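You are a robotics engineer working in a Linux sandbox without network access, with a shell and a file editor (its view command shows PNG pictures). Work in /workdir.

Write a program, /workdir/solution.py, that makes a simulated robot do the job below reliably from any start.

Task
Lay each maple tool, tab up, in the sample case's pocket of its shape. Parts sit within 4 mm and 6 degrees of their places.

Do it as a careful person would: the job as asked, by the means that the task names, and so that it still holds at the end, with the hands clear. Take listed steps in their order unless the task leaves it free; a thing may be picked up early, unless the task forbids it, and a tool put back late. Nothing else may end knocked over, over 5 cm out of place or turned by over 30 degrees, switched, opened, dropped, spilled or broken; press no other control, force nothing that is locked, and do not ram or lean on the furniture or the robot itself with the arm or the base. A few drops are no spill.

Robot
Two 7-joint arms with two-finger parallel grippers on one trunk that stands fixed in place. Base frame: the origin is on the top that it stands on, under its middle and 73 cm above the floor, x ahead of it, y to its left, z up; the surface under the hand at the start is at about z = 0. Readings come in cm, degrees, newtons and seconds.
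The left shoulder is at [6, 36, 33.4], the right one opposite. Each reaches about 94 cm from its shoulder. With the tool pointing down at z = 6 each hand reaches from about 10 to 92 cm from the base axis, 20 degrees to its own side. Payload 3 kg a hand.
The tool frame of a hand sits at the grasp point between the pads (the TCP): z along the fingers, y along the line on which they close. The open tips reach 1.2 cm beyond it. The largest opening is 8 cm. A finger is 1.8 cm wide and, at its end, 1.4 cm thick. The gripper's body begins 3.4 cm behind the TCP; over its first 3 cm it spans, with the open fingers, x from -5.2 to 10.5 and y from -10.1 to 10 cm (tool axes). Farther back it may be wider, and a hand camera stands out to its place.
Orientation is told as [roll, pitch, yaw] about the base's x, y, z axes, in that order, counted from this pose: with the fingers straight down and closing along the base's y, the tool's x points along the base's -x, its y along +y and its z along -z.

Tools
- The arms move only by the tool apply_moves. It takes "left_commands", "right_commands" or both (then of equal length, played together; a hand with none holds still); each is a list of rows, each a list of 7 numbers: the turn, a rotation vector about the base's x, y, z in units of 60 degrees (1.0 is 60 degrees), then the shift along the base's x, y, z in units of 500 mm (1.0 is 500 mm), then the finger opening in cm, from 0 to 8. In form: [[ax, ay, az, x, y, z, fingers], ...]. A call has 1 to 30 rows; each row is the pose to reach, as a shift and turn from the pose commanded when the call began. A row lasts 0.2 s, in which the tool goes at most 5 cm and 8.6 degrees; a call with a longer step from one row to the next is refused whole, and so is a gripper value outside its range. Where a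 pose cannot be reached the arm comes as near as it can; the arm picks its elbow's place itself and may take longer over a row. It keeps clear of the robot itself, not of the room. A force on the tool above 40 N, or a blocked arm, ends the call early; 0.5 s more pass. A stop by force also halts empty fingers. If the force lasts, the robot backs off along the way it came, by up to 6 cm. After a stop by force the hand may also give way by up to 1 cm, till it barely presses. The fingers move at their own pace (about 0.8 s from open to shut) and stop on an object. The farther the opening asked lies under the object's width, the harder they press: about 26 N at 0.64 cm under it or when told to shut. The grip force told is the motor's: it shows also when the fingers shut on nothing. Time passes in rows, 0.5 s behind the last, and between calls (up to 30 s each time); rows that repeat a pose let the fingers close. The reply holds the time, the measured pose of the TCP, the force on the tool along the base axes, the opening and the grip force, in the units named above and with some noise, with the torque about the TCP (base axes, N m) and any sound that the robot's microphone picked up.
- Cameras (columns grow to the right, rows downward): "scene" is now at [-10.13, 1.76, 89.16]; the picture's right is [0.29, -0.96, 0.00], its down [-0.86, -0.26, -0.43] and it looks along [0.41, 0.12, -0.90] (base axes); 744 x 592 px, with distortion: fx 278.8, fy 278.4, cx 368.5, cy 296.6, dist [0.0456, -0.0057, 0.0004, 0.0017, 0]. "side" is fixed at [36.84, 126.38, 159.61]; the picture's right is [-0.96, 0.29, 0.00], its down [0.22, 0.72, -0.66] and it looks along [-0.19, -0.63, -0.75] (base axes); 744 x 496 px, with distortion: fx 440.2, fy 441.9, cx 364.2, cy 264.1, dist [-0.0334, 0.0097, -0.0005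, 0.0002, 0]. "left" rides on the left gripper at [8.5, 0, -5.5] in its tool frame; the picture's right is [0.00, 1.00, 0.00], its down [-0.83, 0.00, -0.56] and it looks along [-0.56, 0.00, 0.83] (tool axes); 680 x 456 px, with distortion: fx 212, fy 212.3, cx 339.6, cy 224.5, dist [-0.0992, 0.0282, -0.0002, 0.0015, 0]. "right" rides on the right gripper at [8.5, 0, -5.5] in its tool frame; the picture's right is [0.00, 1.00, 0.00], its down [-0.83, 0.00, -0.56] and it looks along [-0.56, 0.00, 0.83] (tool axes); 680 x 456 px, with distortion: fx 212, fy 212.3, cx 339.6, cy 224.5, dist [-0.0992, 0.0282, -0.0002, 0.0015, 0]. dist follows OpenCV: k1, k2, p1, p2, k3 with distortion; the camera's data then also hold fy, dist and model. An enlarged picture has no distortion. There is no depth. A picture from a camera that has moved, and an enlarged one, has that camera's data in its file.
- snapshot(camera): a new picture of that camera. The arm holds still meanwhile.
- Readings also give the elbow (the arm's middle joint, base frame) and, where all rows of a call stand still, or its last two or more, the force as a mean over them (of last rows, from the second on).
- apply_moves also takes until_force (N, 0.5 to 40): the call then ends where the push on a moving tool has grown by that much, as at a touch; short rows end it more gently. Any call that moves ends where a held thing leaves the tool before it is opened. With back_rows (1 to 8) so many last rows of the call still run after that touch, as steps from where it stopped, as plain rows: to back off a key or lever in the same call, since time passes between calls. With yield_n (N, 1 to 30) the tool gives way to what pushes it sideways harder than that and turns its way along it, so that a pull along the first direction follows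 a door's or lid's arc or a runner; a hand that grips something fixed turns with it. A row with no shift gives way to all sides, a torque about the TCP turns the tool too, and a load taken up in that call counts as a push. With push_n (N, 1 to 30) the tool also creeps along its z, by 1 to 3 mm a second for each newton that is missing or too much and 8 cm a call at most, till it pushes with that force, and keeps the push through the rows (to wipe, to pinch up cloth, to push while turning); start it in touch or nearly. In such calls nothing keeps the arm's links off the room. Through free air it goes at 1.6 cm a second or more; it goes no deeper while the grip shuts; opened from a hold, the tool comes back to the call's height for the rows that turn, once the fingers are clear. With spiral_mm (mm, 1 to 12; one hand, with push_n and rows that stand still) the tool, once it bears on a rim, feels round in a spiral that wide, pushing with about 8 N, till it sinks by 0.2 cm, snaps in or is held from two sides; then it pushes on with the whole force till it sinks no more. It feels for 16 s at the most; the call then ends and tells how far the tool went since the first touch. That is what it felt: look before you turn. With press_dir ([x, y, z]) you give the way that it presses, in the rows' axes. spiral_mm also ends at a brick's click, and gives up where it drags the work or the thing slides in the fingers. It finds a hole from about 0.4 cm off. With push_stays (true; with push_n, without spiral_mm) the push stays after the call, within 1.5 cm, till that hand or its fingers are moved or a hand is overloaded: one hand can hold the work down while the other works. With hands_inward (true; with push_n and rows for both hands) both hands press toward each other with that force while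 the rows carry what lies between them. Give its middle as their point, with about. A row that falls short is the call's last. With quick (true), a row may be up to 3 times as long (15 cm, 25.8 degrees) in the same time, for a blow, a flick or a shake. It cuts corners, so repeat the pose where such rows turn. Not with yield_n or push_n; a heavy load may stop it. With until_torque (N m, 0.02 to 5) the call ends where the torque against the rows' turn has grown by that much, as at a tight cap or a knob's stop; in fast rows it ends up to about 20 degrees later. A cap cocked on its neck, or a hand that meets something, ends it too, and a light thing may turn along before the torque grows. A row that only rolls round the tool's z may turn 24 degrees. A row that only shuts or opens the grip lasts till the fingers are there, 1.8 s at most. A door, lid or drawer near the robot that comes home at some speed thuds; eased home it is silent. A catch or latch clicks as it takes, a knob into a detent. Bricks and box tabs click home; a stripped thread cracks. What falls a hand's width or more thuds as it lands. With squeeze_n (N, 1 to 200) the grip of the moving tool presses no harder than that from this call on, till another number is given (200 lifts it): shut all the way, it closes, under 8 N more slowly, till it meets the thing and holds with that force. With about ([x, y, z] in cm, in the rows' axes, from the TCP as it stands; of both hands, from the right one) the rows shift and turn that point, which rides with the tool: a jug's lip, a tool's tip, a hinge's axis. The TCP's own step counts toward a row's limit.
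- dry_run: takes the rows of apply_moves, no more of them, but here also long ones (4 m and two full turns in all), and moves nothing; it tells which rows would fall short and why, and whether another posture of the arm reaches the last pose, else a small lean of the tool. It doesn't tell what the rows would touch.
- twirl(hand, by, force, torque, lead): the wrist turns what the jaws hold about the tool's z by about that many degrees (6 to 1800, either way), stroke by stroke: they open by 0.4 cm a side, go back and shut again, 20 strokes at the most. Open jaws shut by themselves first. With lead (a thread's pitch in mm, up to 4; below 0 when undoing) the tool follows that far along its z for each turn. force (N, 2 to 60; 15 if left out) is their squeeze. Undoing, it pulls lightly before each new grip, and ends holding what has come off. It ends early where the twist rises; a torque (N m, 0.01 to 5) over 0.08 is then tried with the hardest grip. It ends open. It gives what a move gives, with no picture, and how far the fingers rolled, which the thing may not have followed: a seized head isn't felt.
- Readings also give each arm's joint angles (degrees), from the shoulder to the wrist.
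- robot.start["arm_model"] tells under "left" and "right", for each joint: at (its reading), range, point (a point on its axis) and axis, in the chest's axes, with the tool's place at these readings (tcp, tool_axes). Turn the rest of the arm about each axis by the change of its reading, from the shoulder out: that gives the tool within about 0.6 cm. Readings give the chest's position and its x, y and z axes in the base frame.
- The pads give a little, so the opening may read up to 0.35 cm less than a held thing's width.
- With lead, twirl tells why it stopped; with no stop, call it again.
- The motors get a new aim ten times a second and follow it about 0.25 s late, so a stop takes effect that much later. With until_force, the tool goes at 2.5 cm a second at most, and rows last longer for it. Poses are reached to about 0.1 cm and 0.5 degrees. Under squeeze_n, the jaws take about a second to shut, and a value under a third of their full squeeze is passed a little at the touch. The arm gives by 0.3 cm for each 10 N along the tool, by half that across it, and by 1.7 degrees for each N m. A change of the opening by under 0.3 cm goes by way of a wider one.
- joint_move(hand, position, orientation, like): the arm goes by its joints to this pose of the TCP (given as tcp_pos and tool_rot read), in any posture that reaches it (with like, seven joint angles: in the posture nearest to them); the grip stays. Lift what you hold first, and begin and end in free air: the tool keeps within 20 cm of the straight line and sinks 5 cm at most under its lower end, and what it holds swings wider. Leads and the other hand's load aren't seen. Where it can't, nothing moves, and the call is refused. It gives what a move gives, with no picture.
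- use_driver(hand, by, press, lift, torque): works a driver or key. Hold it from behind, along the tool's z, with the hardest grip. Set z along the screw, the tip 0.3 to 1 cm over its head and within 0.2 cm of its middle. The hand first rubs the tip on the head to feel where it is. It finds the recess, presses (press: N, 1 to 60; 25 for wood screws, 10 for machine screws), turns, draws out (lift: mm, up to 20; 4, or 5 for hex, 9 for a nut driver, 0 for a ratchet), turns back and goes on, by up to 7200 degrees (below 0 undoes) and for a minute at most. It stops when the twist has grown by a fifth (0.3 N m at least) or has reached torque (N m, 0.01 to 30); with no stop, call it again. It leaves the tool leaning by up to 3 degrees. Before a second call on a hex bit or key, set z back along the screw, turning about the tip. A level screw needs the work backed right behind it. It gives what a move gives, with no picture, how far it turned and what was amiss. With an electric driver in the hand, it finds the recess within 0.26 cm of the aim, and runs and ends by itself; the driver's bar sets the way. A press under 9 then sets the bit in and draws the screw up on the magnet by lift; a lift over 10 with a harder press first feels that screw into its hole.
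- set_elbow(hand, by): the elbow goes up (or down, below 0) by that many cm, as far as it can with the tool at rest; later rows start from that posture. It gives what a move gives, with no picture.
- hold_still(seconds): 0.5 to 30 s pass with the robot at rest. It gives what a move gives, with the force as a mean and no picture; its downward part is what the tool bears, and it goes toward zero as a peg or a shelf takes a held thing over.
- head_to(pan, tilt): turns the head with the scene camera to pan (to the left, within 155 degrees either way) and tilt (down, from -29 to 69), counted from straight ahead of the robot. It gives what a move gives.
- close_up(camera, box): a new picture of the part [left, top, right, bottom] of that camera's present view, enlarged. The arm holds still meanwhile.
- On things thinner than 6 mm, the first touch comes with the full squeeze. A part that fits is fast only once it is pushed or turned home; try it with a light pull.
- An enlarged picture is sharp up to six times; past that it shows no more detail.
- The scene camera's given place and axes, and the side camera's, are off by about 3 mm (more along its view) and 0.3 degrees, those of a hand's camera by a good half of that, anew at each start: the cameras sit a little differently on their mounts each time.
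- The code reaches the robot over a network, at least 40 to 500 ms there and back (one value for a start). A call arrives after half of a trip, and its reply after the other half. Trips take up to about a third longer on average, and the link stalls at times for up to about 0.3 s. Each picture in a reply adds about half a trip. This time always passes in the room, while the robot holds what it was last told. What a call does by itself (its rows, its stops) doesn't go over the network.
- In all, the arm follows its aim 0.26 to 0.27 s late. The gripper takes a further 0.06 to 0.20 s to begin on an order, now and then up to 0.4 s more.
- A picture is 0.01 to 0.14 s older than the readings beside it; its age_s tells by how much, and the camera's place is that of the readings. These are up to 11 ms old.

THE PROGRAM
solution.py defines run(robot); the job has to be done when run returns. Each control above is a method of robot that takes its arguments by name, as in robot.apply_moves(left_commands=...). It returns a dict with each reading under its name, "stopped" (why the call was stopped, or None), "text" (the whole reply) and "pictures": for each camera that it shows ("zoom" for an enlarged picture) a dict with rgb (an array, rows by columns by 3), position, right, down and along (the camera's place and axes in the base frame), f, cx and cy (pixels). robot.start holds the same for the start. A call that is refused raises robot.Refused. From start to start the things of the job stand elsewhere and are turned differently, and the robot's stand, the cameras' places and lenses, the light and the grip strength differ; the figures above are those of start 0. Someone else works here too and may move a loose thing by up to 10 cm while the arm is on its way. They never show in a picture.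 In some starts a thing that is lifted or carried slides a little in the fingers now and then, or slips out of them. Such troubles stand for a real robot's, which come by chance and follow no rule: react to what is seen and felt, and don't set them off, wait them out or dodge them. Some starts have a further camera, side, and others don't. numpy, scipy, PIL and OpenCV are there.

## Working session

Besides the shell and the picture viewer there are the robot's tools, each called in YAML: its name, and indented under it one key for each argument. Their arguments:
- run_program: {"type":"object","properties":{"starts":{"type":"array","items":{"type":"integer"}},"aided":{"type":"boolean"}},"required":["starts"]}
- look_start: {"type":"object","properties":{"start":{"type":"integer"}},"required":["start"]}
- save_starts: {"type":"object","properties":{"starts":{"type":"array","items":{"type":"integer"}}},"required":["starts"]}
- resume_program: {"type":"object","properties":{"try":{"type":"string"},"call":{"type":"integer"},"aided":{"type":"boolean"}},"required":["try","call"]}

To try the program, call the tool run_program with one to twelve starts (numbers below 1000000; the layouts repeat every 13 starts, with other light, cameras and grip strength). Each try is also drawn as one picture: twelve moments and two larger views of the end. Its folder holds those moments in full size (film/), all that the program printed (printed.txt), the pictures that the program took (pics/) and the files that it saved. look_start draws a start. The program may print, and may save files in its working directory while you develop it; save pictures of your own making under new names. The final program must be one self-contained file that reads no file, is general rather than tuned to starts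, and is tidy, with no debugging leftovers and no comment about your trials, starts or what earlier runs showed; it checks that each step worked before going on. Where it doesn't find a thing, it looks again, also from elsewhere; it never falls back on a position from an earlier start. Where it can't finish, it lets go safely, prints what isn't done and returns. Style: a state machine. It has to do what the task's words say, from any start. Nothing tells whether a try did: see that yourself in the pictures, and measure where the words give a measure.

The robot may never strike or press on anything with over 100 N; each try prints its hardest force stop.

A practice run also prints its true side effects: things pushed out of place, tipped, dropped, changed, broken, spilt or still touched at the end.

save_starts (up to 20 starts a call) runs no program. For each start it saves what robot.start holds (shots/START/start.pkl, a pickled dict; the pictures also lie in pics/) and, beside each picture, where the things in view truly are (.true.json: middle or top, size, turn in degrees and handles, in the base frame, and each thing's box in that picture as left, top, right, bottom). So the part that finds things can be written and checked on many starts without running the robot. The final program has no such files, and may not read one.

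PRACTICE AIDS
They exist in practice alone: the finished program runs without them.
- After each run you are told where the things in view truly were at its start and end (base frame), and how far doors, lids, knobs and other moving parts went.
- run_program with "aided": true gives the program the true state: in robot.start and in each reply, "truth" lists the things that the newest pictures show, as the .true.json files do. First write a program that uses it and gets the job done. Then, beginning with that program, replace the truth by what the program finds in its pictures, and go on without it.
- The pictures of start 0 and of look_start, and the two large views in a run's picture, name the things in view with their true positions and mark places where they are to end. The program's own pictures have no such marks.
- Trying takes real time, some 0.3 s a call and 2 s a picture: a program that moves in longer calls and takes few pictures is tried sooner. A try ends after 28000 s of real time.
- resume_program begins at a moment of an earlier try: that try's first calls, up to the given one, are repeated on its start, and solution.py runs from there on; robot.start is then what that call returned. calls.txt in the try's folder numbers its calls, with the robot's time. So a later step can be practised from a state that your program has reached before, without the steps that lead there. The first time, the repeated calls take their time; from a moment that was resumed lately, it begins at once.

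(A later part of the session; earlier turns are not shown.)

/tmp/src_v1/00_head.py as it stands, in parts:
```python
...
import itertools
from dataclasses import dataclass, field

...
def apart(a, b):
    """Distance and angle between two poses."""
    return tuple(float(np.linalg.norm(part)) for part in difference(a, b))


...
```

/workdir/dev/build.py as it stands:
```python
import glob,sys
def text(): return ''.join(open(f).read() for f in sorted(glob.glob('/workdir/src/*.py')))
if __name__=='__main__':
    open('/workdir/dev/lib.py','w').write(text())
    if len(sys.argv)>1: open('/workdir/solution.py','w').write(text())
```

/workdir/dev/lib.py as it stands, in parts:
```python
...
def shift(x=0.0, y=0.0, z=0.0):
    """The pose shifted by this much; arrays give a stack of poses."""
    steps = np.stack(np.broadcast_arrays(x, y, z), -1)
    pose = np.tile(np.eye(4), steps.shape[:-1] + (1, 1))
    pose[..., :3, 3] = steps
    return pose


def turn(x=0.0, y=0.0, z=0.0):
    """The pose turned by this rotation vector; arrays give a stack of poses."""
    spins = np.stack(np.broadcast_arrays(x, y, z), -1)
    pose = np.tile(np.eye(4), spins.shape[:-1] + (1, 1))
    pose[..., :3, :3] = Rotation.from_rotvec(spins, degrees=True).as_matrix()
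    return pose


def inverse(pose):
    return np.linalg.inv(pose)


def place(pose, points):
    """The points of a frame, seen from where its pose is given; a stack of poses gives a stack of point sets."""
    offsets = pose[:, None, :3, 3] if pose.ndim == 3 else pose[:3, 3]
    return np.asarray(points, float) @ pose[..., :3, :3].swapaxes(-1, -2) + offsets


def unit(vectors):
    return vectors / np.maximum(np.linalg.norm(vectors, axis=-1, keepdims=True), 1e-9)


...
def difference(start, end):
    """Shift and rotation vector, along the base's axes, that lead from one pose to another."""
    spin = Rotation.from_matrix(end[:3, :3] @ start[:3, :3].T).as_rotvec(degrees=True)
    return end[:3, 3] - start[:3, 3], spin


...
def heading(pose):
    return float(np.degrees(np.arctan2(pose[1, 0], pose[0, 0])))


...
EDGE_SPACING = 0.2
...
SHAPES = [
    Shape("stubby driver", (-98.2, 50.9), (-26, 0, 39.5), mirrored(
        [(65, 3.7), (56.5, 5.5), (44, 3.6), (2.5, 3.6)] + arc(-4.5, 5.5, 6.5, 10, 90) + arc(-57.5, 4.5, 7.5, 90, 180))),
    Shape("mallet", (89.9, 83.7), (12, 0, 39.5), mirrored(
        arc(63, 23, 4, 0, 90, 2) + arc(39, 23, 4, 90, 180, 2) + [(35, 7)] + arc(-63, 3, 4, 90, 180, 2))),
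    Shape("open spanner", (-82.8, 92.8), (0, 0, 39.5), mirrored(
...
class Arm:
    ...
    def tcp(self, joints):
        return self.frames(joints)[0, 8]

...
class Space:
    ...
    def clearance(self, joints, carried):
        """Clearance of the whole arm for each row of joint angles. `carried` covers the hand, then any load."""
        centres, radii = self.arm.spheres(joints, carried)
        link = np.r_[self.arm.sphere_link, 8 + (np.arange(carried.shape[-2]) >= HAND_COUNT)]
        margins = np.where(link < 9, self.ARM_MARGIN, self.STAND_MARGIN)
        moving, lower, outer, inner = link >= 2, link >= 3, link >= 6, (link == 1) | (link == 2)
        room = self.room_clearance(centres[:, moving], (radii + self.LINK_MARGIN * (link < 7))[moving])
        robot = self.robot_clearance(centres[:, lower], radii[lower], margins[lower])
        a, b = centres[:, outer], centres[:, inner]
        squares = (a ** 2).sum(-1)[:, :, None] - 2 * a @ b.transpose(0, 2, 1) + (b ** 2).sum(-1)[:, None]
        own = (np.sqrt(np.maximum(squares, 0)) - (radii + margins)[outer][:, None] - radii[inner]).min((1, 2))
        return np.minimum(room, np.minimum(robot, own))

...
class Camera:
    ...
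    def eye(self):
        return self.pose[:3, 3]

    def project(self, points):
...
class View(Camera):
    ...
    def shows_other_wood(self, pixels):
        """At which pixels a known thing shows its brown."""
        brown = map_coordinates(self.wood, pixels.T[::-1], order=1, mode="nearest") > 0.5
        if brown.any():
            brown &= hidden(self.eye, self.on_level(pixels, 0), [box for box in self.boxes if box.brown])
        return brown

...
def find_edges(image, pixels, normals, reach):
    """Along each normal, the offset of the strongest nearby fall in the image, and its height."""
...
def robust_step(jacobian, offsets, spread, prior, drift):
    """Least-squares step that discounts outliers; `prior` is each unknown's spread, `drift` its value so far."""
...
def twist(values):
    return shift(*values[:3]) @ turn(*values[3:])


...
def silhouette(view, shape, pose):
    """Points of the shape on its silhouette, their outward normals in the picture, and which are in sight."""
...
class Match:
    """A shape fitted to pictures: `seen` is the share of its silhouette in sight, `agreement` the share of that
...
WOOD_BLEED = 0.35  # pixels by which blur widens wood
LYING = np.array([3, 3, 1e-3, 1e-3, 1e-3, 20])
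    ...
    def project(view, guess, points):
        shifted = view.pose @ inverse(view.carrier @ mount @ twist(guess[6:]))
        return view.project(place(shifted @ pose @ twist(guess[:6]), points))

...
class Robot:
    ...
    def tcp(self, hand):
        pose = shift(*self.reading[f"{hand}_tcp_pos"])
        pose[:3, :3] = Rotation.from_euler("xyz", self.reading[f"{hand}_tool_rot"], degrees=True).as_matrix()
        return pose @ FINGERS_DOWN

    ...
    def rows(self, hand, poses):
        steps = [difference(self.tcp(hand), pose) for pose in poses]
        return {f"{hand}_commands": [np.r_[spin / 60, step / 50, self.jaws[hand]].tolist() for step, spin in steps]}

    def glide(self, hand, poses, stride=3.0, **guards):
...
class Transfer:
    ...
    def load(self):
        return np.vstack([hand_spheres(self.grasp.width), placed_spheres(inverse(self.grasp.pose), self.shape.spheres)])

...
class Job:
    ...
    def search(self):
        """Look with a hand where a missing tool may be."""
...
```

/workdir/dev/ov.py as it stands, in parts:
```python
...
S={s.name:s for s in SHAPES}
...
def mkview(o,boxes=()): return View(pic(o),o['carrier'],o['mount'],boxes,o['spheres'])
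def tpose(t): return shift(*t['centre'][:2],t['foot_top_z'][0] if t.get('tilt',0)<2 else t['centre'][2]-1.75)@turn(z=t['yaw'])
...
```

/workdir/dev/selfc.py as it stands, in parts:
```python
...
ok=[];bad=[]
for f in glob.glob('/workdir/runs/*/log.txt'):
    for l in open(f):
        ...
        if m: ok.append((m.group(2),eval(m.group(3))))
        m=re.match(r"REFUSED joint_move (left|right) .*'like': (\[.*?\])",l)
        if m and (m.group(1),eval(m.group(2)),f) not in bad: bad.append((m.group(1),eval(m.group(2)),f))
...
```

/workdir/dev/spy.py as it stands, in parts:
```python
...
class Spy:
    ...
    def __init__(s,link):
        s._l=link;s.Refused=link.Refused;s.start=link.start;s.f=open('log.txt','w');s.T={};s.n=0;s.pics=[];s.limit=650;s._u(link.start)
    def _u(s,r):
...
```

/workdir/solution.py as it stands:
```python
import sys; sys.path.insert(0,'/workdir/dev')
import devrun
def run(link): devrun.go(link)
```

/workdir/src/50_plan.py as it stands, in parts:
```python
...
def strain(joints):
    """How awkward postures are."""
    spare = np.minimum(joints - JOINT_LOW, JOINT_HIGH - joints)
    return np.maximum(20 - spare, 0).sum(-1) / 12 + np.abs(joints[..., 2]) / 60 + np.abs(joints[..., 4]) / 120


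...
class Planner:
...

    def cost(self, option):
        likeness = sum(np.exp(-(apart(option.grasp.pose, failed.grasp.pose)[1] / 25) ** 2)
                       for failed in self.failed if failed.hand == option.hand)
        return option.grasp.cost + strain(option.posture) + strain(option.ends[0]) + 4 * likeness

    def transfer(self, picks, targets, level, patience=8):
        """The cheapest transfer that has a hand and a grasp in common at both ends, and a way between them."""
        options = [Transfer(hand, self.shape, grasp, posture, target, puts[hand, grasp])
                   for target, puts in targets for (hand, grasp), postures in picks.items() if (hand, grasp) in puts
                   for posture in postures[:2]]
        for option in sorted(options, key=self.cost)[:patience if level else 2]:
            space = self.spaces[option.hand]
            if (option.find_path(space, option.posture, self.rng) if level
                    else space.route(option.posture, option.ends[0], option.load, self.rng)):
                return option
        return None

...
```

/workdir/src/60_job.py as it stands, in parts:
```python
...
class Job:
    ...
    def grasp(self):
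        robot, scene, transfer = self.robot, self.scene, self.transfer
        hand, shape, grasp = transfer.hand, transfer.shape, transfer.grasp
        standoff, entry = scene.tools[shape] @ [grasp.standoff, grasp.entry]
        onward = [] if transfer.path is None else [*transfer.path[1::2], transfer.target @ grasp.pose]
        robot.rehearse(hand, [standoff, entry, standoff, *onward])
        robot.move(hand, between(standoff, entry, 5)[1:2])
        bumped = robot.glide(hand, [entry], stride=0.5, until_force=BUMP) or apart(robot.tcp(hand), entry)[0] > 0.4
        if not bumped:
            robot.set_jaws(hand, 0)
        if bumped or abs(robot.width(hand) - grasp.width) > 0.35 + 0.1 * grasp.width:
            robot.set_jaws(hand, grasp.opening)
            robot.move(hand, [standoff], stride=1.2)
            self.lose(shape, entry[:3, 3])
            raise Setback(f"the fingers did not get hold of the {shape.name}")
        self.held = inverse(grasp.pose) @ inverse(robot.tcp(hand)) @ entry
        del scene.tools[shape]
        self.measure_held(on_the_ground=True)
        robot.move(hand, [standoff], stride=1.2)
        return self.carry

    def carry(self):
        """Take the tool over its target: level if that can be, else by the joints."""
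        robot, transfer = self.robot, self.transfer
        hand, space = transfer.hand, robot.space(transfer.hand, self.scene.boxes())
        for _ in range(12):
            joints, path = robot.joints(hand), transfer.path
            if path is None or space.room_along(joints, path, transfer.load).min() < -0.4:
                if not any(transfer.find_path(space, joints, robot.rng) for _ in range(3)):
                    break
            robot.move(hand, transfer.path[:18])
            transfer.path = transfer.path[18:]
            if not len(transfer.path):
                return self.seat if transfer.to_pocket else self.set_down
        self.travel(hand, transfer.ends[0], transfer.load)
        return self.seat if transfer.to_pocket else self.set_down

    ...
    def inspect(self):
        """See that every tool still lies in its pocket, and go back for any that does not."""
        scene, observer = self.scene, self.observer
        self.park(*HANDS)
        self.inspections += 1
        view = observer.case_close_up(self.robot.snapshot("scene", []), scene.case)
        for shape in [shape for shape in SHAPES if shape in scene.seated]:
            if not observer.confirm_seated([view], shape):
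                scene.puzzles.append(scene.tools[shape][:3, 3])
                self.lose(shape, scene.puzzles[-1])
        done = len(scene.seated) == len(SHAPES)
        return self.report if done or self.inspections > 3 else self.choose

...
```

View /workdir/v/a.png

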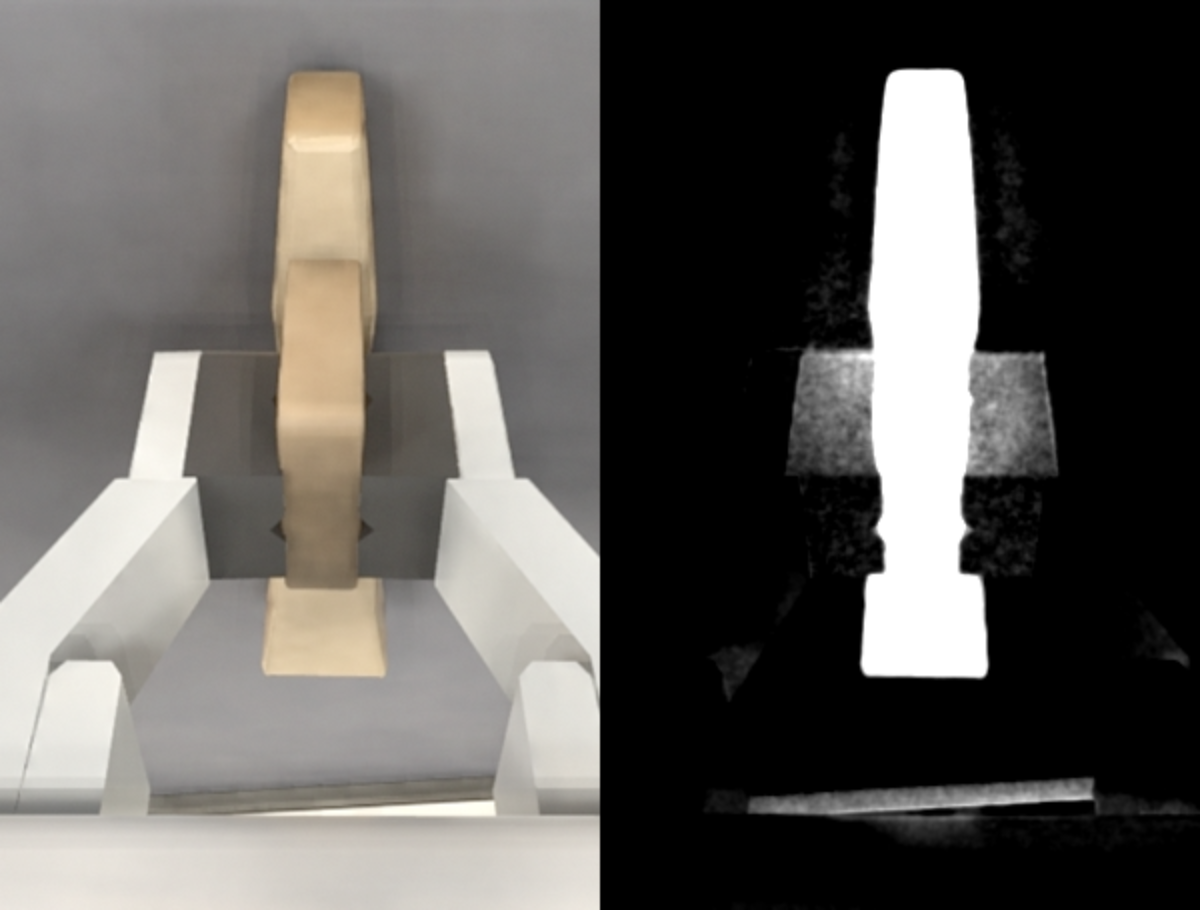

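```bash
cd /workdir && python - <<'E'
def sub(p,a,b):
    s=open(p).read();assert s.count(a)==1,(p,a,s.count(a));open(p,'w').write(s.replace(a,b))
sub('src/40_robot.py','''        steps = [difference(self.tcp(hand), pose) for pose in poses]
        return {f"{hand}_commands": [np.r_[spin / 60, step / 50, self.jaws[hand]].tolist() for step, spin in steps]}
''','''        """The command for these poses. Its turns run on without a jump past half a revolution."""
        rows, spin = [], np.zeros(3)
        for pose in poses:
            step, short = difference(self.tcp(hand), pose)
            spin = min(short, short - 360 * unit(short), key=lambda way: np.linalg.norm(way - spin))
            rows.append(np.r_[spin / 60, step / 50, self.jaws[hand]].tolist())
        return {f"{hand}_commands": rows}
''')
sub('src/20_arm.py','link >= 2, link >= 3, link >= 6,','link >= 2, link >= 3, link >= 5,')
E
python dev/build.py; cd dev; cat > t6.py <<'E'
"""evaluate fit variants on logged held/approach views"""
from ov import *
import lib,glob,os
def collect():
    D=[]
    for run in ('012_start2','013_start0','013_start4'):
        for i,o in enumerate(load(run)):
            if o['tag'] in('grasp','seat','approach') and o['fits']:
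                name,p0,p1,a,s=o['fits'][0];t=o['truth'].get('maple '+name)
                if t and t.get('tilt',0)<=1 and a>0.6 and (not D or (D[-1][0],D[-1][2],D[-1][3])!=(run,o['tag'],name)):
                    D.append((run,i,o['tag'],name,{k:o[k] for k in('pic','carrier','mount','spheres')},p0,tpose(t)))
    return D
if not os.path.exists('/tmp/D.pkl'): pickle.dump(collect(),open('/tmp/D.pkl','wb'))
D=pickle.load(open('/tmp/D.pkl','rb'))
def evaluate(fit,label,show=0.15):
    E={}
    for run,i,tag,name,o,p0,T in D:
        m=fit([mkview(o)],S[name],p0)
        e=(inverse(T)@m.pose);a=(heading(e)+90)%180-90
        E.setdefault(tag,[]).append(np.r_[e[:2,3],a,m.agreement])
        if np.abs(e[:2,3]).max()>show: print('  ',run,i,tag,name,e[:3,3],round(a,1),round(m.agreement,2))
    for tag,v in E.items():
        v=np.array(v);print(label,tag,len(v),'rms',np.sqrt((v[:,:3]**2).mean(0)).round(3).tolist(),'max',np.abs(v[:,:3]).max(0),'ag',v[:,3].mean().round(3),v[:,3].min().round(2))
if __name__=='__main__': evaluate(lib.fit_shape,'cur')
E
export OMP_NUM_THREADS=1 OPENBLAS_NUM_THREADS=1; python t6.py; python - <<'E'
import pickle
o=pickle.load(open('/workdir/runs/013_start4/out.pkl','rb'))[163];print(o['truth']['maple dusting brush'])
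E
```

```text
   012_start2 332 seat magnifier [-0.15 -0.06  0.08] -0.0 0.96
   013_start0 33 grasp stubby driver [-0.17 -0.04  0.03] 0.7 0.94
   013_start0 36 grasp stubby driver [-0.18 -0.08  0.1 ] -0.2 0.93
   013_start0 41 grasp mallet [-0.22  0.01  0.18] 0.6 0.85
   013_start0 44 grasp mallet [-0.22 -0.11  0.06] 0.1 0.88
   013_start0 45 seat mallet [-0.15 -0.13  0.06] 0.3 0.89
   013_start0 86 seat pliers [ 0.16 -0.08 -0.01] 0.1 0.92
   013_start0 90 approach tape measure [-0.01  0.18  0.  ] -0.2 0.96
   013_start0 91 grasp tape measure [-0.01  0.19 -0.01] -0.0 0.85
   013_start0 97 seat magnifier [-0.19 -0.02 -0.11] 0.5 0.91
   013_start0 109 seat clamp [0.05 0.25 0.15] -0.6 0.62
   013_start0 119 seat pocket level [-0.03  0.15  0.1 ] -0.1 0.85
   013_start0 123 grasp angle key [ 0.19  0.06 -0.23] 0.0 0.73
   013_start4 37 grasp stubby driver [ 0.35 -0.07  0.25] 0.8 0.56
   013_start4 163 grasp dusting brush [-0.31  0.04  0.08] -0.2 0.84
   013_start4 164 seat dusting brush [-0.38  0.06  0.09] 0.3 0.85
cur approach 45 rms [0.057, 0.059, 0.323] max [0.14 0.18 0.62] ag 0.935 0.78
cur seat 37 rms [0.102, 0.076, 0.305] max [0.38 0.25 0.92] ag 0.887 0.62
cur grasp 28 rms [0.134, 0.073, 0.39] max [0.35 0.19 0.79] ag 0.85 0.56
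{'name': 'maple dusting brush', 'centre': [44.3, -31.8, 1.8], 'size': [11.0, 2.1, 3.5], 'yaw': -9.0, 'tilt': 0, 'foot_top_z': [0.0, 3.5]}
```

```bash
cd /workdir && python - <<'E'
def sub(p,a,b):
    s=open(p).read();assert s.count(a)==1,(p,a,s.count(a));open(p,'w').write(s.replace(a,b))
sub('src/60_job.py','inverse(grasp.pose) @ inverse(robot.tcp(hand)) @ entry','inverse(robot.tcp(hand)) @ entry @ inverse(grasp.pose)')
E
python dev/build.py; cd dev; cat > t7.py <<'E'
from t6 import *
import t6
# emulate right height
t6.D[:]=[(r,i,tag,n,o,shift(*p0[:2,3],T[2,3])@turn(z=heading(p0)) if tag=='grasp' else p0,T) for r,i,tag,n,o,p0,T in D if tag!='seat']
def make(bleed_prior):
  def fit_shape(views, shape, pose, spread=LYING, axes=np.eye(4), reaches=(0.7, 0.4, 0.25, 0.15)):
    pivot = axes.copy()
    pivot[:3, 3] = place(pose, shape.tab)
    start, values = inverse(pivot) @ pose, np.zeros(7)
    for reach in reaches:
        jacobians, offsets, count, hits, total = [], [], 0, 0, 0
        for view in views:
            points, normals, seen = silhouette(view, shape, pose)
            points, normals, total = points[seen], normals[seen], total + len(seen)
            scale = view.scale(pivot[:3, 3])
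            pixels = view.project(place(pose, points))
            offset, strength = find_edges(view.wood, pixels, normals, reach * scale)
            offset, found = offset - WOOD_BLEED - values[6]*scale, strength > 0.3
            agreeing = found & (np.abs(offset) < 1 + 0.08 * scale)
            telling = agreeing | ~view.shows_other_wood(pixels + 0.15 * scale * normals)
            count, hits, found = count + telling.sum(), hits + agreeing.sum(), found & (telling | (reach > 0.5))
            moved = [view.project(place(pivot @ twist(values[:6] + 0.01 * e) @ start, points)) for e in np.eye(6)]
            jacobians.append(np.insert(((moved - pixels) * normals).sum(-1).T[found] / 0.01 / scale,6,1,1))
            offsets.append(offset[found] / scale)
        values += robust_step(np.vstack(jacobians), np.concatenate(offsets), reach / 3, np.r_[spread / 4,bleed_prior], values)
        pose = pivot @ twist(values[:6]) @ start
    B.append(values[6])
    return Match(shape, pose, hits / max(count, 1), count / max(total, 1), count * EDGE_SPACING / len(views))
  return fit_shape
for bp in (1e-4,0.01,0.03):
    B=[];evaluate(make(bp),bp);print(np.percentile(B,[0,10,50,90,100]).round(3).tolist())
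E
export OMP_NUM_THREADS=1 OPENBLAS_NUM_THREADS=1; python t7.py
```

```text
   013_start0 44 grasp mallet [-0.15 -0.05 -0.  ] 0.2 0.94
   013_start0 90 approach tape measure [-0.01  0.18  0.  ] -0.2 0.96
   013_start0 91 grasp tape measure [-0.01  0.2   0.  ] 0.2 0.85
0.0001 approach 45 rms [0.057, 0.059, 0.323] max [0.14 0.18 0.62] ag 0.935 0.78
0.0001 grasp 28 rms [0.081, 0.068, 0.371] max [0.15 0.2  0.79] ag 0.879 0.62
[-0.0, -0.0, 0.0, 0.0, 0.0]
   012_start2 323 approach magnifier [ 0.16 -0.06 -0.  ] 0.1 0.99
   013_start0 33 grasp stubby driver [-0.15 -0.01  0.  ] 0.6 0.95
   013_start0 90 approach tape measure [-0.01  0.18  0.  ] -0.2 0.96
   013_start0 91 grasp tape measure [0.02 0.2  0.  ] 0.0 0.85
0.01 approach 45 rms [0.062, 0.058, 0.325] max [0.16 0.18 0.7 ] ag 0.941 0.79
0.01 grasp 28 rms [0.081, 0.068, 0.357] max [0.15 0.2  0.78] ag 0.881 0.62
[-0.034, -0.026, 0.001, 0.02, 0.035]
   012_start2 323 approach magnifier [ 0.18 -0.06 -0.  ] 0.1 0.98
   013_start0 33 grasp stubby driver [-0.16 -0.01 -0.  ] 0.6 0.95
   013_start0 90 approach tape measure [-0.01  0.18  0.  ] -0.2 0.97
   013_start0 91 grasp tape measure [0.03 0.19 0.  ] -0.1 0.85
0.03 approach 45 rms [0.063, 0.058, 0.326] max [0.18 0.18 0.76] ag 0.941 0.79
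0.03 grasp 28 rms [0.08, 0.07, 0.362] max [0.16 0.19 0.8 ] ag 0.886 0.62
[-0.047, -0.036, 0.001, 0.026, 0.045]
```

```bash
cd /workdir && cat > dev/ed.py <<'E'
def sub(p,a,b):
    p='/workdir/src/'+p;s=open(p).read();assert s.count(a)==1,(p,a,s.count(a));open(p,'w').write(s.replace(a,b))
E
cd dev && python - <<'E'
from ed import sub
sub('00_head.py','from dataclasses import dataclass, field','from dataclasses import dataclass, replace')
sub('50_plan.py','''    def cost(self, option):
        likeness = sum(np.exp(-(apart(option.grasp.pose, failed.grasp.pose)[1] / 25) ** 2)
                       for failed in self.failed if failed.hand == option.hand)
        return option.grasp.cost + strain(option.posture) + strain(option.ends[0]) + 4 * likeness
''','''    def failures_like(self, option):
        return sum(np.exp(-(apart(option.grasp.pose, failed.grasp.pose)[1] / 25) ** 2) for failed in self.failed
                   if (failed.hand, failed.to_pocket) == (option.hand, option.to_pocket))

    def cost(self, option):
        return option.grasp.cost + strain(option.posture) + strain(option.ends[0]) + 4 * self.failures_like(option)
''')
sub('50_plan.py','''        for option in sorted(options, key=self.cost)[:patience if level else 2]:
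''','''        options = sorted((option for option in options if self.failures_like(option) < 1.5), key=self.cost)
        for option in options[:patience if level else 2]:
''')
sub('60_job.py','''        robot, transfer = self.robot, self.transfer
        hand, transfer.target = transfer.hand, np.eye(4)
        pose = robot.tcp(hand) @ self.held
''','''        transfer = self.transfer = replace(self.transfer, target=np.eye(4))
        robot, hand = self.robot, transfer.hand
        pose = robot.tcp(hand) @ self.held
''')
sub('60_job.py','''        self.inspections += 1
''','''        self.inspections += 1
        self.failed = {shape: [] for shape in SHAPES}
''')
E
sed -i 's/s.limit=650/s.limit=900/' spy.py; python build.py
```

```text
(no output)
```

run_program:
  starts: [14,16,18,20,21,23]
  aided: true

```text
start 14: the program ran to its end; ended at 1068 s after 561 calls; force stops 0; side effects: none; picture: runs/014_start14/film.png
truly, at the start (base frame, cm): maple open spanner middle [21.9, -36.5, 1.8], turned 150.0 degrees; maple mallet middle [4.6, 20.1, 1.8], turned -108.0 degrees; maple stubby driver middle [11.6, -50.9, 1.8], turned -120.0 degrees; maple tape measure middle [18.6, 29.6, 1.8], turned 45.0 degrees; maple pliers middle [35.6, -40.7, 1.8], turned -93.0 degrees; maple ring spanner middle [19.5, 16.9, 1.8], turned -31.0 degrees; maple plumb bob middle [35.0, 33.4, 1.8], turned 85.0 degrees; maple dusting brush middle [52.8, -25.3, 1.8], turned -55.0 degrees; maple magnifier middle [36.8, -59.6, 1.8], turned -59.0 degrees; maple clamp middle [14.2, -3.1, 1.8], turned 96.0 degrees; maple try square middle [41.9, 14.9, 1.8], turned -79.0 degrees; maple angle key middle [24.1, -51.1, 1.8], turned -122.0 degrees; maple pocket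 level middle [59.0, -4.3, 1.8], turned -92.0 degrees; sample case lid middle [51.9, -10.0, 18.5], turned to 102.0 degrees (shut 0.0, open 102.0); sample case middle [32.5, -10.0, 3.2], turned -90.0 degrees; sample case latch middle [18.0, -10.0, 3.7], turned to 125.0 degrees (shut 0.0, open 125.0)
truly, at the end (base frame, cm): maple open spanner middle [41.9, -1.7, 6.4], turned -90.0 degrees; maple mallet middle [40.8, -19.1, 6.4], turned -90.0 degrees; maple stubby driver middle [37.6, -0.2, 6.4], turned -90.0 degrees; maple tape measure middle [35.5, -10.2, 6.4], turned -90.0 degrees; maple pliers middle [34.6, -19.9, 6.4], turned -90.0 degrees; maple ring spanner middle [33.6, -0.1, 6.4], turned -90.0 degrees; maple plumb bob middle [31.1, -9.5, 6.4], turned -90.0 degrees; maple dusting brush middle [52.8, -25.3, 1.8], turned -55.0 degrees; maple magnifier middle [28.7, 1.1, 6.4], turned -90.0 degrees; maple clamp middle [26.4, -10.6, 6.4], turned -90.0 degrees; maple try square middle [25.4, -20.8, 6.4], turned -90.0 degrees; maple angle key middle [23.8, 0.5, 6.4], turned -90.0 degrees; maple pocket level middle [23.6, -18.9, 6.4], turned -90.0 degrees
truly, parts that move: sample case lid turns from 0 (shut) to 102 (open) degrees: 102 at the start, 102 to 102 on the way, 102 at the end; sample case latch turns from 0 (shut) to 125 (open) degrees: 125 at the start, 125 to 125 on the way, 125 at the end
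examine: the right arm found no way to [ 66. -16.  18.]
The stubby driver is in its pocket.
grasp: the right hand was stopped: stopped in row 4 (right hand): the held thing left the tool; the commanded pose is now the measured one
carry: the right hand was stopped: stopped in row 14 (right hand): the held thing left the tool; the commanded pose is now the measured one
The mallet is in its pocket.
The open spanner is in its pocket.
The ring spanner is in its pocket.
The pliers is in its pocket.
carry: the left hand was stopped: stopped in row 13 (left hand): the held thing left the tool; the commanded pose is now the measured one
The tape measure is in its pocket.
The magnifier is in its pocket.
The plumb bob is in its pocket.
The clamp is in its pocket.
The pocket level is in its pocket.
The angle key is in its pocket.
The try square is in its pocket.
Not in the case: dusting brush.

start 16: the program ran to its end; ended at 728 s after 479 calls; force stops 0; side effects: none; picture: runs/014_start16/film.png
truly, at the start (base frame, cm): maple open spanner middle [4.4, -15.3, 1.8], turned 4.0 degrees; maple mallet middle [8.1, 21.0, 1.8], turned -116.0 degrees; maple stubby driver middle [24.1, -20.3, 1.8], turned 72.0 degrees; maple tape measure middle [36.5, 36.4, 1.8], turned 21.0 degrees; maple pliers middle [45.3, -14.4, 1.8], turned -3.0 degrees; maple ring spanner middle [34.1, 47.2, 1.8], turned 88.0 degrees; maple plumb bob middle [43.3, 54.5, 1.8], turned 76.0 degrees; maple dusting brush middle [37.3, -22.8, 1.8], turned 0.0 degrees; maple magnifier middle [39.4, -44.5, 1.8], turned -72.0 degrees; maple clamp middle [25.9, 62.9, 1.8], turned -103.0 degrees; maple try square middle [20.4, 51.3, 1.8], turned 58.0 degrees; maple angle key middle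 [28.8, -34.6, 1.8], turned -10.0 degrees; maple pocket level middle [57.8, 28.9, 1.8], turned 107.0 degrees; sample case lid middle [51.9, 10.0, 18.5], turned to 102.0 degrees (shut 0.0, open 102.0); sample case middle [32.5, 10.0, 3.2], turned -90.0 degrees; leaflet middle [65.9, -24.6, 13.3], turned -90.0 degrees
truly, at the end (base frame, cm): maple open spanner middle [41.9, 18.3, 6.4], turned -90.0 degrees; maple mallet middle [40.9, 1.0, 6.4], turned -90.0 degrees; maple stubby driver middle [37.6, 19.8, 6.4], turned -90.0 degrees; maple tape measure middle [35.5, 9.9, 6.4], turned -91.0 degrees; maple pliers middle [34.4, 0.0, 6.4], turned -90.0 degrees; maple ring spanner middle [33.6, 20.0, 6.4], turned -90.0 degrees; maple plumb bob middle [30.9, 10.5, 6.4], turned -90.0 degrees; maple dusting brush middle [30.3, -0.7, 6.4], turned -90.0 degrees; maple magnifier middle [28.7, 21.1, 6.4], turned -90.0 degrees; maple clamp middle [26.4, 9.4, 6.4], turned -90.0 degrees; maple try square middle [25.4, -0.8, 6.4], turned -90.0 degrees; maple angle key middle [23.8, 20.4, 6.4], turned -90.0 degrees; maple pocket level middle [23.5, 1.2, 6.4], turned -90.0 degrees
truly, parts that move: sample case lid turns from 0 (shut) to 102 (open) degrees: 102 at the start, 102 to 102 on the way, 102 at the end; sample case latch turns from 0 (shut) to 125 (open) degrees: 125 at the start, 125 to 125 on the way, 125 at the end
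The stubby driver is in its pocket.
set_down: the mallet has left the fingers
The mallet is in its pocket.
The open spanner is in its pocket.
The ring spanner is in its pocket.
The pliers is in its pocket.
The tape measure is in its pocket.
The magnifier is in its pocket.
The plumb bob is in its pocket.
The clamp is in its pocket.
The dusting brush is in its pocket.
The pocket level is in its pocket.
The angle key is in its pocket.
The try square is in its pocket.
All tools are in their pockets.

start 18: the program ran to its end; ended at 1582 s after 840 calls; force stops 0; side effects: none; picture: runs/014_start18/film.png
truly, at the start (base frame, cm): maple open spanner middle [24.5, -34.5, 1.8], turned 113.0 degrees; maple mallet middle [5.3, 22.1, 1.8], turned -143.0 degrees; maple stubby driver middle [33.2, -35.1, 1.8], turned -101.0 degrees; maple tape measure middle [26.3, 48.3, 1.8], turned -117.0 degrees; maple pliers middle [33.0, -52.6, 1.8], turned -32.0 degrees; maple ring spanner middle [52.6, 18.1, 1.8], turned 176.0 degrees; maple plumb bob middle [23.0, 34.1, 1.8], turned 173.0 degrees; maple dusting brush middle [1.9, -20.4, 1.8], turned 139.0 degrees; maple magnifier middle [8.9, -60.2, 1.8], turned 179.0 degrees; maple clamp middle [34.7, 38.2, 1.8], turned -86.0 degrees; maple try square middle [31.1, 23.3, 1.8], turned -89.0 degrees; maple angle key middle [20.0, -53.1, 1.8], turned 108.0 degrees; maple pocket level middle [53.4, 26.8, 1.8], turned -110.0 degrees; sample case lid middle [46.9, -5.0, 18.5], turned to 102.0 degrees (shut 0.0, open 102.0); sample case middle [27.5, -5.0, 3.2], turned -90.0 degrees
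truly, at the end (base frame, cm): maple open spanner middle [36.8, 3.3, 6.4], turned -91.0 degrees; maple mallet middle [35.9, -14.1, 6.4], turned -90.0 degrees; maple stubby driver middle [32.5, 4.8, 6.4], turned -90.0 degrees; maple tape measure middle [30.4, -5.2, 6.4], turned -89.0 degrees; maple pliers middle [29.5, -15.1, 6.4], turned -90.0 degrees; maple ring spanner middle [28.6, 5.1, 6.4], turned -90.0 degrees; maple plumb bob middle [26.0, -4.7, 6.4], turned -90.0 degrees; maple dusting brush middle [25.1, -15.6, 6.4], turned -90.0 degrees; maple magnifier middle [23.7, 6.0, 6.4], turned -90.0 degrees; maple clamp middle [21.4, -5.4, 6.4], turned -89.0 degrees; maple try square middle [20.6, -15.7, 6.4], turned -89.0 degrees; maple angle key middle [24.5, -47.4, 1.5], turned 153.0 degrees; maple pocket level middle [18.5, -13.9, 6.4], turned 90.0 degrees
truly, parts that move: sample case lid turns from 0 (shut) to 102 (open) degrees: 102 at the start, 102 to 102 on the way, 102 at the end; sample case latch turns from 0 (shut) to 125 (open) degrees: 125 at the start, 125 to 125 on the way, 125 at the end
carry: the left hand was stopped: stopped in row 14 (left hand): the held thing left the tool; the commanded pose is now the measured one
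The stubby driver is in its pocket.
The mallet is in its pocket.
The open spanner is in its pocket.
The ring spanner is in its pocket.
The pliers is in its pocket.
The tape measure is in its pocket.
The magnifier is in its pocket.
The plumb bob is in its pocket.
The clamp is in its pocket.
approach: the right arm found no way to [  3. -22.   7.]
approach: the right arm found no way to [  3. -22.   7.]
The dusting brush is in its pocket.
The pocket level is in its pocket.
carry: the right hand was stopped: stopped in row 18 (right hand): the held thing left the tool; the commanded pose is now the measured one
The try square is in its pocket.
Not in the case: angle key.

start 20: the program ran to its end; ended at 1041 s after 658 calls; force stops 0; side effects: none; picture: runs/014_start20/film.png
truly, at the start (base frame, cm): maple open spanner middle [14.8, -8.0, 1.8], turned 103.0 degrees; maple mallet middle [7.0, 57.5, 1.8], turned -168.0 degrees; maple stubby driver middle [32.6, -9.5, 1.8], turned 0.0 degrees; maple tape measure middle [13.0, 25.4, 1.8], turned -73.0 degrees; maple pliers middle [33.3, -22.9, 1.8], turned -99.0 degrees; maple ring spanner middle [62.0, 53.1, 1.8], turned 114.0 degrees; maple plumb bob middle [24.3, 48.5, 1.8], turned -33.0 degrees; maple dusting brush middle [42.7, -25.9, 1.8], turned 63.0 degrees; maple magnifier middle [47.6, -7.1, 1.8], turned 48.0 degrees; maple clamp middle [54.8, 40.0, 1.8], turned 113.0 degrees; maple try square middle [36.1, 43.2, 1.8], turned -180.0 degrees; maple angle key middle [19.4, -24.8, 1.8], turned 37.0 degrees; maple pocket level middle [43.7, 53.1, 1.8], turned -177.0 degrees; sample case lid middle [51.9, 20.0, 18.5], turned to 102.0 degrees (shut 0.0, open 102.0); leaflet middle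 [66.6, -24.8, 13.3], turned -91.0 degrees; sample case middle [32.5, 20.0, 3.2], turned -90.0 degrees
truly, at the end (base frame, cm): maple open spanner middle [41.8, 28.2, 6.4], turned -90.0 degrees; maple mallet middle [40.8, 11.0, 6.4], turned -90.0 degrees; maple stubby driver middle [37.6, 29.7, 6.4], turned -90.0 degrees; maple tape measure middle [35.4, 19.9, 6.4], turned -90.0 degrees; maple pliers middle [34.3, 10.0, 6.4], turned -90.0 degrees; maple ring spanner middle [33.6, 29.9, 6.4], turned -90.0 degrees; maple plumb bob middle [30.9, 20.3, 6.4], turned -89.0 degrees; maple dusting brush middle [30.0, 9.4, 6.4], turned -90.0 degrees; maple magnifier middle [28.7, 31.1, 6.4], turned -90.0 degrees; maple clamp middle [26.4, 19.4, 6.4], turned -90.0 degrees; maple try square middle [25.4, 9.1, 6.4], turned -90.0 degrees; maple angle key middle [23.8, 30.4, 6.4], turned -90.0 degrees; maple pocket level middle [23.5, 11.1, 6.4], turned 90.0 degrees
truly, parts that move: sample case lid turns from 0 (shut) to 102 (open) degrees: 102 at the start, 102 to 102 on the way, 102 at the end; sample case latch turns from 0 (shut) to 125 (open) degrees: 125 at the start, 125 to 125 on the way, 125 at the end
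The stubby driver is in its pocket.
The mallet is in its pocket.
The open spanner is in its pocket.
The ring spanner is in its pocket.
The pliers is in its pocket.
The tape measure is in its pocket.
The magnifier is in its pocket.
The plumb bob is in its pocket.
grasp: the fingers did not get hold of the clamp
grasp: the fingers did not get hold of the clamp
The dusting brush is in its pocket.
grasp: the fingers did not get hold of the clamp
grasp: the fingers did not get hold of the clamp
The clamp is in its pocket.
The pocket level is in its pocket.
seat: the angle key does not go into its pocket
seat: the angle key does not go into its pocket
The angle key is in its pocket.
The try square is in its pocket.
All tools are in their pockets.

start 21: the program ran to its end; ended at 1432 s after 873 calls; force stops 0; side effects: none; picture: runs/014_start21/film.png
truly, at the start (base frame, cm): maple open spanner middle [11.9, -21.5, 1.8], turned -78.0 degrees; maple mallet middle [21.7, 45.8, 1.8], turned 3.0 degrees; maple stubby driver middle [41.3, -47.3, 1.8], turned -53.0 degrees; maple tape measure middle [5.6, 23.0, 1.8], turned 4.0 degrees; maple pliers middle [38.6, -31.1, 1.8], turned -71.0 degrees; maple ring spanner middle [31.1, 28.5, 1.8], turned 85.0 degrees; maple plumb bob middle [42.3, 23.6, 1.8], turned -8.0 degrees; maple dusting brush middle [22.7, -25.8, 1.8], turned -124.0 degrees; maple magnifier middle [19.5, -50.6, 1.8], turned 78.0 degrees; maple clamp middle [45.7, 34.5, 1.8], turned 91.0 degrees; maple try square middle [48.6, 47.1, 1.8], turned 159.0 degrees; maple angle key middle [19.6, -36.9, 1.8], turned -63.0 degrees; maple pocket level middle [17.5, 24.1, 1.8], turned -35.0 degrees; sample case lid middle [51.9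, 0.0, 18.5], turned to 102.0 degrees (shut 0.0, open 102.0); sample case middle [32.5, 0.0, 3.2], turned -90.0 degrees; sample case latch middle [17.9, 0.0, 3.7], turned to 125.0 degrees (shut 0.0, open 125.0)
truly, at the end (base frame, cm): maple open spanner middle [41.8, 8.3, 6.4], turned -90.0 degrees; maple mallet middle [40.8, -8.9, 6.4], turned -90.0 degrees; maple stubby driver middle [37.6, 9.7, 6.4], turned -90.0 degrees; maple tape measure middle [35.6, 0.0, 6.4], turned -89.0 degrees; maple pliers middle [34.4, -10.1, 6.4], turned -90.0 degrees; maple ring spanner middle [33.6, 10.0, 6.4], turned -90.0 degrees; maple plumb bob middle [31.0, 0.5, 6.4], turned -90.0 degrees; maple dusting brush middle [30.4, -10.5, 6.4], turned -90.0 degrees; maple magnifier middle [28.6, 11.2, 6.4], turned -90.0 degrees; maple clamp middle [26.4, -0.4, 6.4], turned -90.0 degrees; maple try square middle [25.5, -10.8, 6.4], turned -90.0 degrees; maple angle key middle [23.9, 10.6, 6.4], turned -90.0 degrees; maple pocket level middle [16.3, 22.4, 1.0], turned -32.0 degrees
truly, parts that move: sample case lid turns from 0 (shut) to 102 (open) degrees: 102 at the start, 102 to 102 on the way, 102 at the end; sample case latch turns from 0 (shut) to 125 (open) degrees: 125 at the start, 125 to 125 on the way, 125 at the end
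The stubby driver is in its pocket.
The mallet is not where it was.
The mallet is in its pocket.
carry: the right arm found no way to [ 41. -53.   8.]
The open spanner is in its pocket.
The ring spanner is in its pocket.
The pliers is in its pocket.
The tape measure is in its pocket.
The magnifier is in its pocket.
The plumb bob is in its pocket.
The clamp is in its pocket.
The dusting brush is in its pocket.
grasp: the fingers did not get hold of the pocket level
The angle key is in its pocket.
The try square is in its pocket.
Not in the case: pocket level.

start 23: the program ran to its end; ended at 1398 s after 857 calls; force stops 0; side effects: none; picture: runs/014_start23/film.png
truly, at the start (base frame, cm): maple open spanner middle [14.0, -1.9, 1.8], turned -95.0 degrees; maple mallet middle [22.3, 46.4, 1.8], turned -19.0 degrees; maple stubby driver middle [2.5, -15.2, 1.8], turned -71.0 degrees; maple tape measure middle [24.9, 59.0, 1.8], turned 48.0 degrees; maple pliers middle [32.8, -9.7, 1.8], turned -27.0 degrees; maple ring spanner middle [2.8, 53.5, 1.8], turned 158.0 degrees; maple plumb bob middle [51.8, 65.9, 1.8], turned -21.0 degrees; maple dusting brush middle [43.6, -6.8, 1.8], turned -74.0 degrees; maple magnifier middle [38.2, -21.6, 1.8], turned 101.0 degrees; maple clamp middle [36.8, 54.6, 1.8], turned -113.0 degrees; maple try square middle [46.4, 48.2, 1.8], turned -85.0 degrees; maple angle key middle [34.1, -31.2, 1.8], turned 162.0 degrees; maple pocket level middle [37.9, 67.8, 1.8], turned 129.0 degrees; sample case lid middle [51.9, 20.0, 18.5], turned to 102.0 degrees (shut 0.0, open 102.0); leaflet middle [65.8, -13.0, 13.3], turned -89.0 degrees; sample case middle [32.5, 20.0, 3.2], turned -90.0 degrees
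truly, at the end (base frame, cm): maple open spanner middle [41.7, 28.1, 6.4], turned -90.0 degrees; maple mallet middle [40.8, 10.8, 6.4], turned -91.0 degrees; maple stubby driver middle [37.5, 29.6, 6.4], turned -91.0 degrees; maple tape measure middle [35.5, 20.0, 6.4], turned -91.0 degrees; maple pliers middle [34.4, 10.1, 6.4], turned -90.0 degrees; maple ring spanner middle [33.4, 30.0, 6.4], turned -91.0 degrees; maple plumb bob middle [30.7, 20.3, 6.4], turned -90.0 degrees; maple dusting brush middle [30.1, 9.7, 6.4], turned -90.0 degrees; maple magnifier middle [28.5, 31.0, 6.4], turned -90.0 degrees; maple clamp middle [26.3, 19.4, 6.4], turned -90.0 degrees; maple try square middle [25.5, 9.2, 6.4], turned -90.0 degrees; maple angle key middle [23.7, 30.0, 7.0], turned -91.0 degrees; maple pocket level middle [23.3, 11.2, 6.4], turned -90.0 degrees
truly, parts that move: sample case lid turns from 0 (shut) to 102 (open) degrees: 102 at the start, 102 to 102 on the way, 102 at the end; sample case latch turns from 0 (shut) to 125 (open) degrees: 125 at the start, 125 to 125 on the way, 125 at the end
carry: the left arm found no way to [ 6. 66.  7.]
The stubby driver is in its pocket.
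The mallet is in its pocket.
The open spanner is in its pocket.
approach: the left arm found no way to [ 2. 53.  7.]
approach: the left arm found no way to [ 2. 53.  7.]
approach: the left arm found no way to [ 2. 53.  7.]
The ring spanner is in its pocket.
The pliers is in its pocket.
The tape measure is in its pocket.
The plumb bob is in its pocket.
The clamp is in its pocket.
The dusting brush is in its pocket.
The pocket level is in its pocket.
seat: the right hand fell short by 0.5 cm and 0 degrees
take_back: the right hand fell short by 0.5 cm and 0 degrees
The angle key is not where it was.
The angle key is not where it was.
The angle key is not where it was.
The angle key is not where it was.
The angle key is not where it was.
The angle key is not where it was.
The angle key is not where it was.
The angle key is not where it was.
The angle key is not where it was.
The try square is in its pocket.
The pliers is not where it was.
The pliers is in its pocket.
Not in the case: angle key.
```

```bash
cd /workdir && cat > dev/sum.py <<'E'
"""summary of runs: python sum.py RUN..."""
import sys,re,glob
for pat in sys.argv[1:]:
  for d in sorted(glob.glob(f'/workdir/runs/{pat}*')):
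    print('==',d.split('/')[-1]);n=0;last=''
    for l in open(d+'/log.txt'):
        m=re.match(r'(\d+) ',l)
        if m: n=int(m.group(1))
        if re.search(r'PLAN|SETBACK|REFUSED|# cpu|Error',l):
            l=re.sub(r' +',' ',l.strip()).replace('# ','').replace('; the commanded pose is now the measured one','')
            if 'REFUSED' in l: l='REFUSED '+re.sub(r".*'like': ",'',l)[:60]
            if 'PLAN' in l and '4.62' in l and 'level' in l: l=' '.join(l.split(' to ')[:1])
            if l!=last: print(n,l[:170])
            last=l
E
python dev/sum.py 014_start14 014_start18
```

```text
== 014_start14
79 SETBACK examine the right arm found no way to [ 66. -16. 18.]
135 PLAN stubby driver right w 4.0 gcost 7.2 slant 50 to [ 12.22 -65.81 0. ] [-45. 4. -2. 168. -15. 57. -3.] level cpu 0.5
150 PLAN stubby driver right w 4.0 gcost 3.0 slant 0
174 PLAN mallet right w 0.8 gcost 1.7 slant 20 to [ 6.43 -63.9 0. ] [ 81. 26. 4. 131. -64. 7. 75.] JOINTS cpu 2.2
196 PLAN mallet right w 4.0 gcost 3.8 slant 10
204 SETBACK grasp the right hand was stopped: stopped in row 4 (right hand): the held thing left the tool
212 PLAN mallet right w 4.0 gcost 6.3 slant 40
222 SETBACK carry the right hand was stopped: stopped in row 14 (right hand): the held thing left the tool
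231 PLAN mallet right w 4.0 gcost 3.0 slant 0
251 PLAN open spanner right w 0.8 gcost 4.2 slant 50 to [ 19.01 -64.66 0. ] [-16. 6. 2. 165. 14. 58. 3.] level cpu 3.1
267 PLAN open spanner right w 4.0 gcost 6.3 slant 40
287 PLAN ring spanner right w 0.8 gcost 0.0 slant 0
307 PLAN pliers right w 0.8 gcost 0.8 slant 10
330 PLAN tape measure left w 2.6 gcost 7.2 slant 50
344 SETBACK carry the left hand was stopped: stopped in row 13 (left hand): the held thing left the tool
355 PLAN tape measure right w 2.6 gcost 3.8 slant 10
376 PLAN magnifier right w 0.8 gcost 0.0 slant 0
398 PLAN plumb bob right w 0.8 gcost 0.0 slant 0
419 PLAN clamp left w 3.5 gcost 5.6 slant 10
444 PLAN pocket level left w 0.8 gcost 10.9 slant 59 to [39.99 42.49 0. ] [-10. 58. 41. 95. 33. 50. 57.] level cpu 19.7
452 PLAN pocket level left w 0.8 gcost 10.6 slant 61 to [39.65 30.13 0. ] [ 3. 53. 21. 93. 53. 60. 45.] level cpu 19.5
466 PLAN pocket level left w 0.8 gcost 0.0 slant 0
485 PLAN angle key right w 0.8 gcost 3.3 slant 40
506 PLAN try square left w 0.8 gcost 0.0 slant 0
542 cpu 175.976089655
== 014_start18
73 PLAN stubby driver left w 4.0 gcost 3.8 slant 10
87 SETBACK carry the left hand was stopped: stopped in row 14 (left hand): the held thing left the tool
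105 PLAN stubby driver right w 4.0 gcost 3.0 slant 0
123 PLAN mallet right w 4.0 gcost 8.9 slant 50 to [ 38.62 -42.39 0. ] [ 84. 26. 3. 128. 118. 32. 29.] level cpu 0.9
138 PLAN mallet right w 4.0 gcost 3.0 slant 0
160 PLAN open spanner right w 4.0 gcost 6.3 slant 40
181 PLAN ring spanner left w 4.0 gcost 3.8 slant 10
205 PLAN pliers right w 0.8 gcost 0.8 slant 10
230 PLAN tape measure left w 0.8 gcost 2.5 slant 30
254 PLAN magnifier right w 0.8 gcost 3.3 slant 40
278 PLAN plumb bob left w 0.8 gcost 5.1 slant 40
304 PLAN clamp left w 3.5 gcost 3.8 slant 10
326 PLAN dusting brush right w 0.8 gcost 4.2 slant 50 to [ 32.72 -41.16 0. ] [119. 4. -2. 169. -20. 56. -3.] JOINTS cpu 13.2
336 REFUSED [119.4, 3.9, -2.1, 169.1, -19.7, 56.4, -3.2]} it found no wa
336 SETBACK approach the right arm found no way to [ 3. -22. 7.]
350 PLAN dusting brush right w 0.8 gcost 4.2 slant 50 to [ 35.81 -35.05 0. ] [ 98. 4. 19. 169. -22. 57. -2.] JOINTS cpu 10.3
358 REFUSED [97.9, 4.2, 18.6, 169.0, -21.6, 57.0, -1.7]} it found no way
358 SETBACK approach the right arm found no way to [ 3. -22. 7.]
362 REFUSED [81.1, -63.2, 88.0, 93.9, -63.3, 75.9, 3.8]} it found no way
373 PLAN dusting brush right w 1.9 gcost 6.3 slant 32 to [ 36.91 -33.96 0. ] [140. 1. -22. 170. -16. 41. -5.] JOINTS cpu 14.7
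402 PLAN dusting brush left w 0.8 gcost 0.0 slant 0
432 PLAN pocket level left w 0.8 gcost 0.0 slant 0
457 PLAN angle key right w 0.8 gcost 2.5 slant 30
471 SETBACK carry the right hand was stopped: stopped in row 18 (right hand): the held thing left the tool
785 PLAN try square left w 0.8 gcost 0.8 slant 10
818 cpu 178.861560158
```

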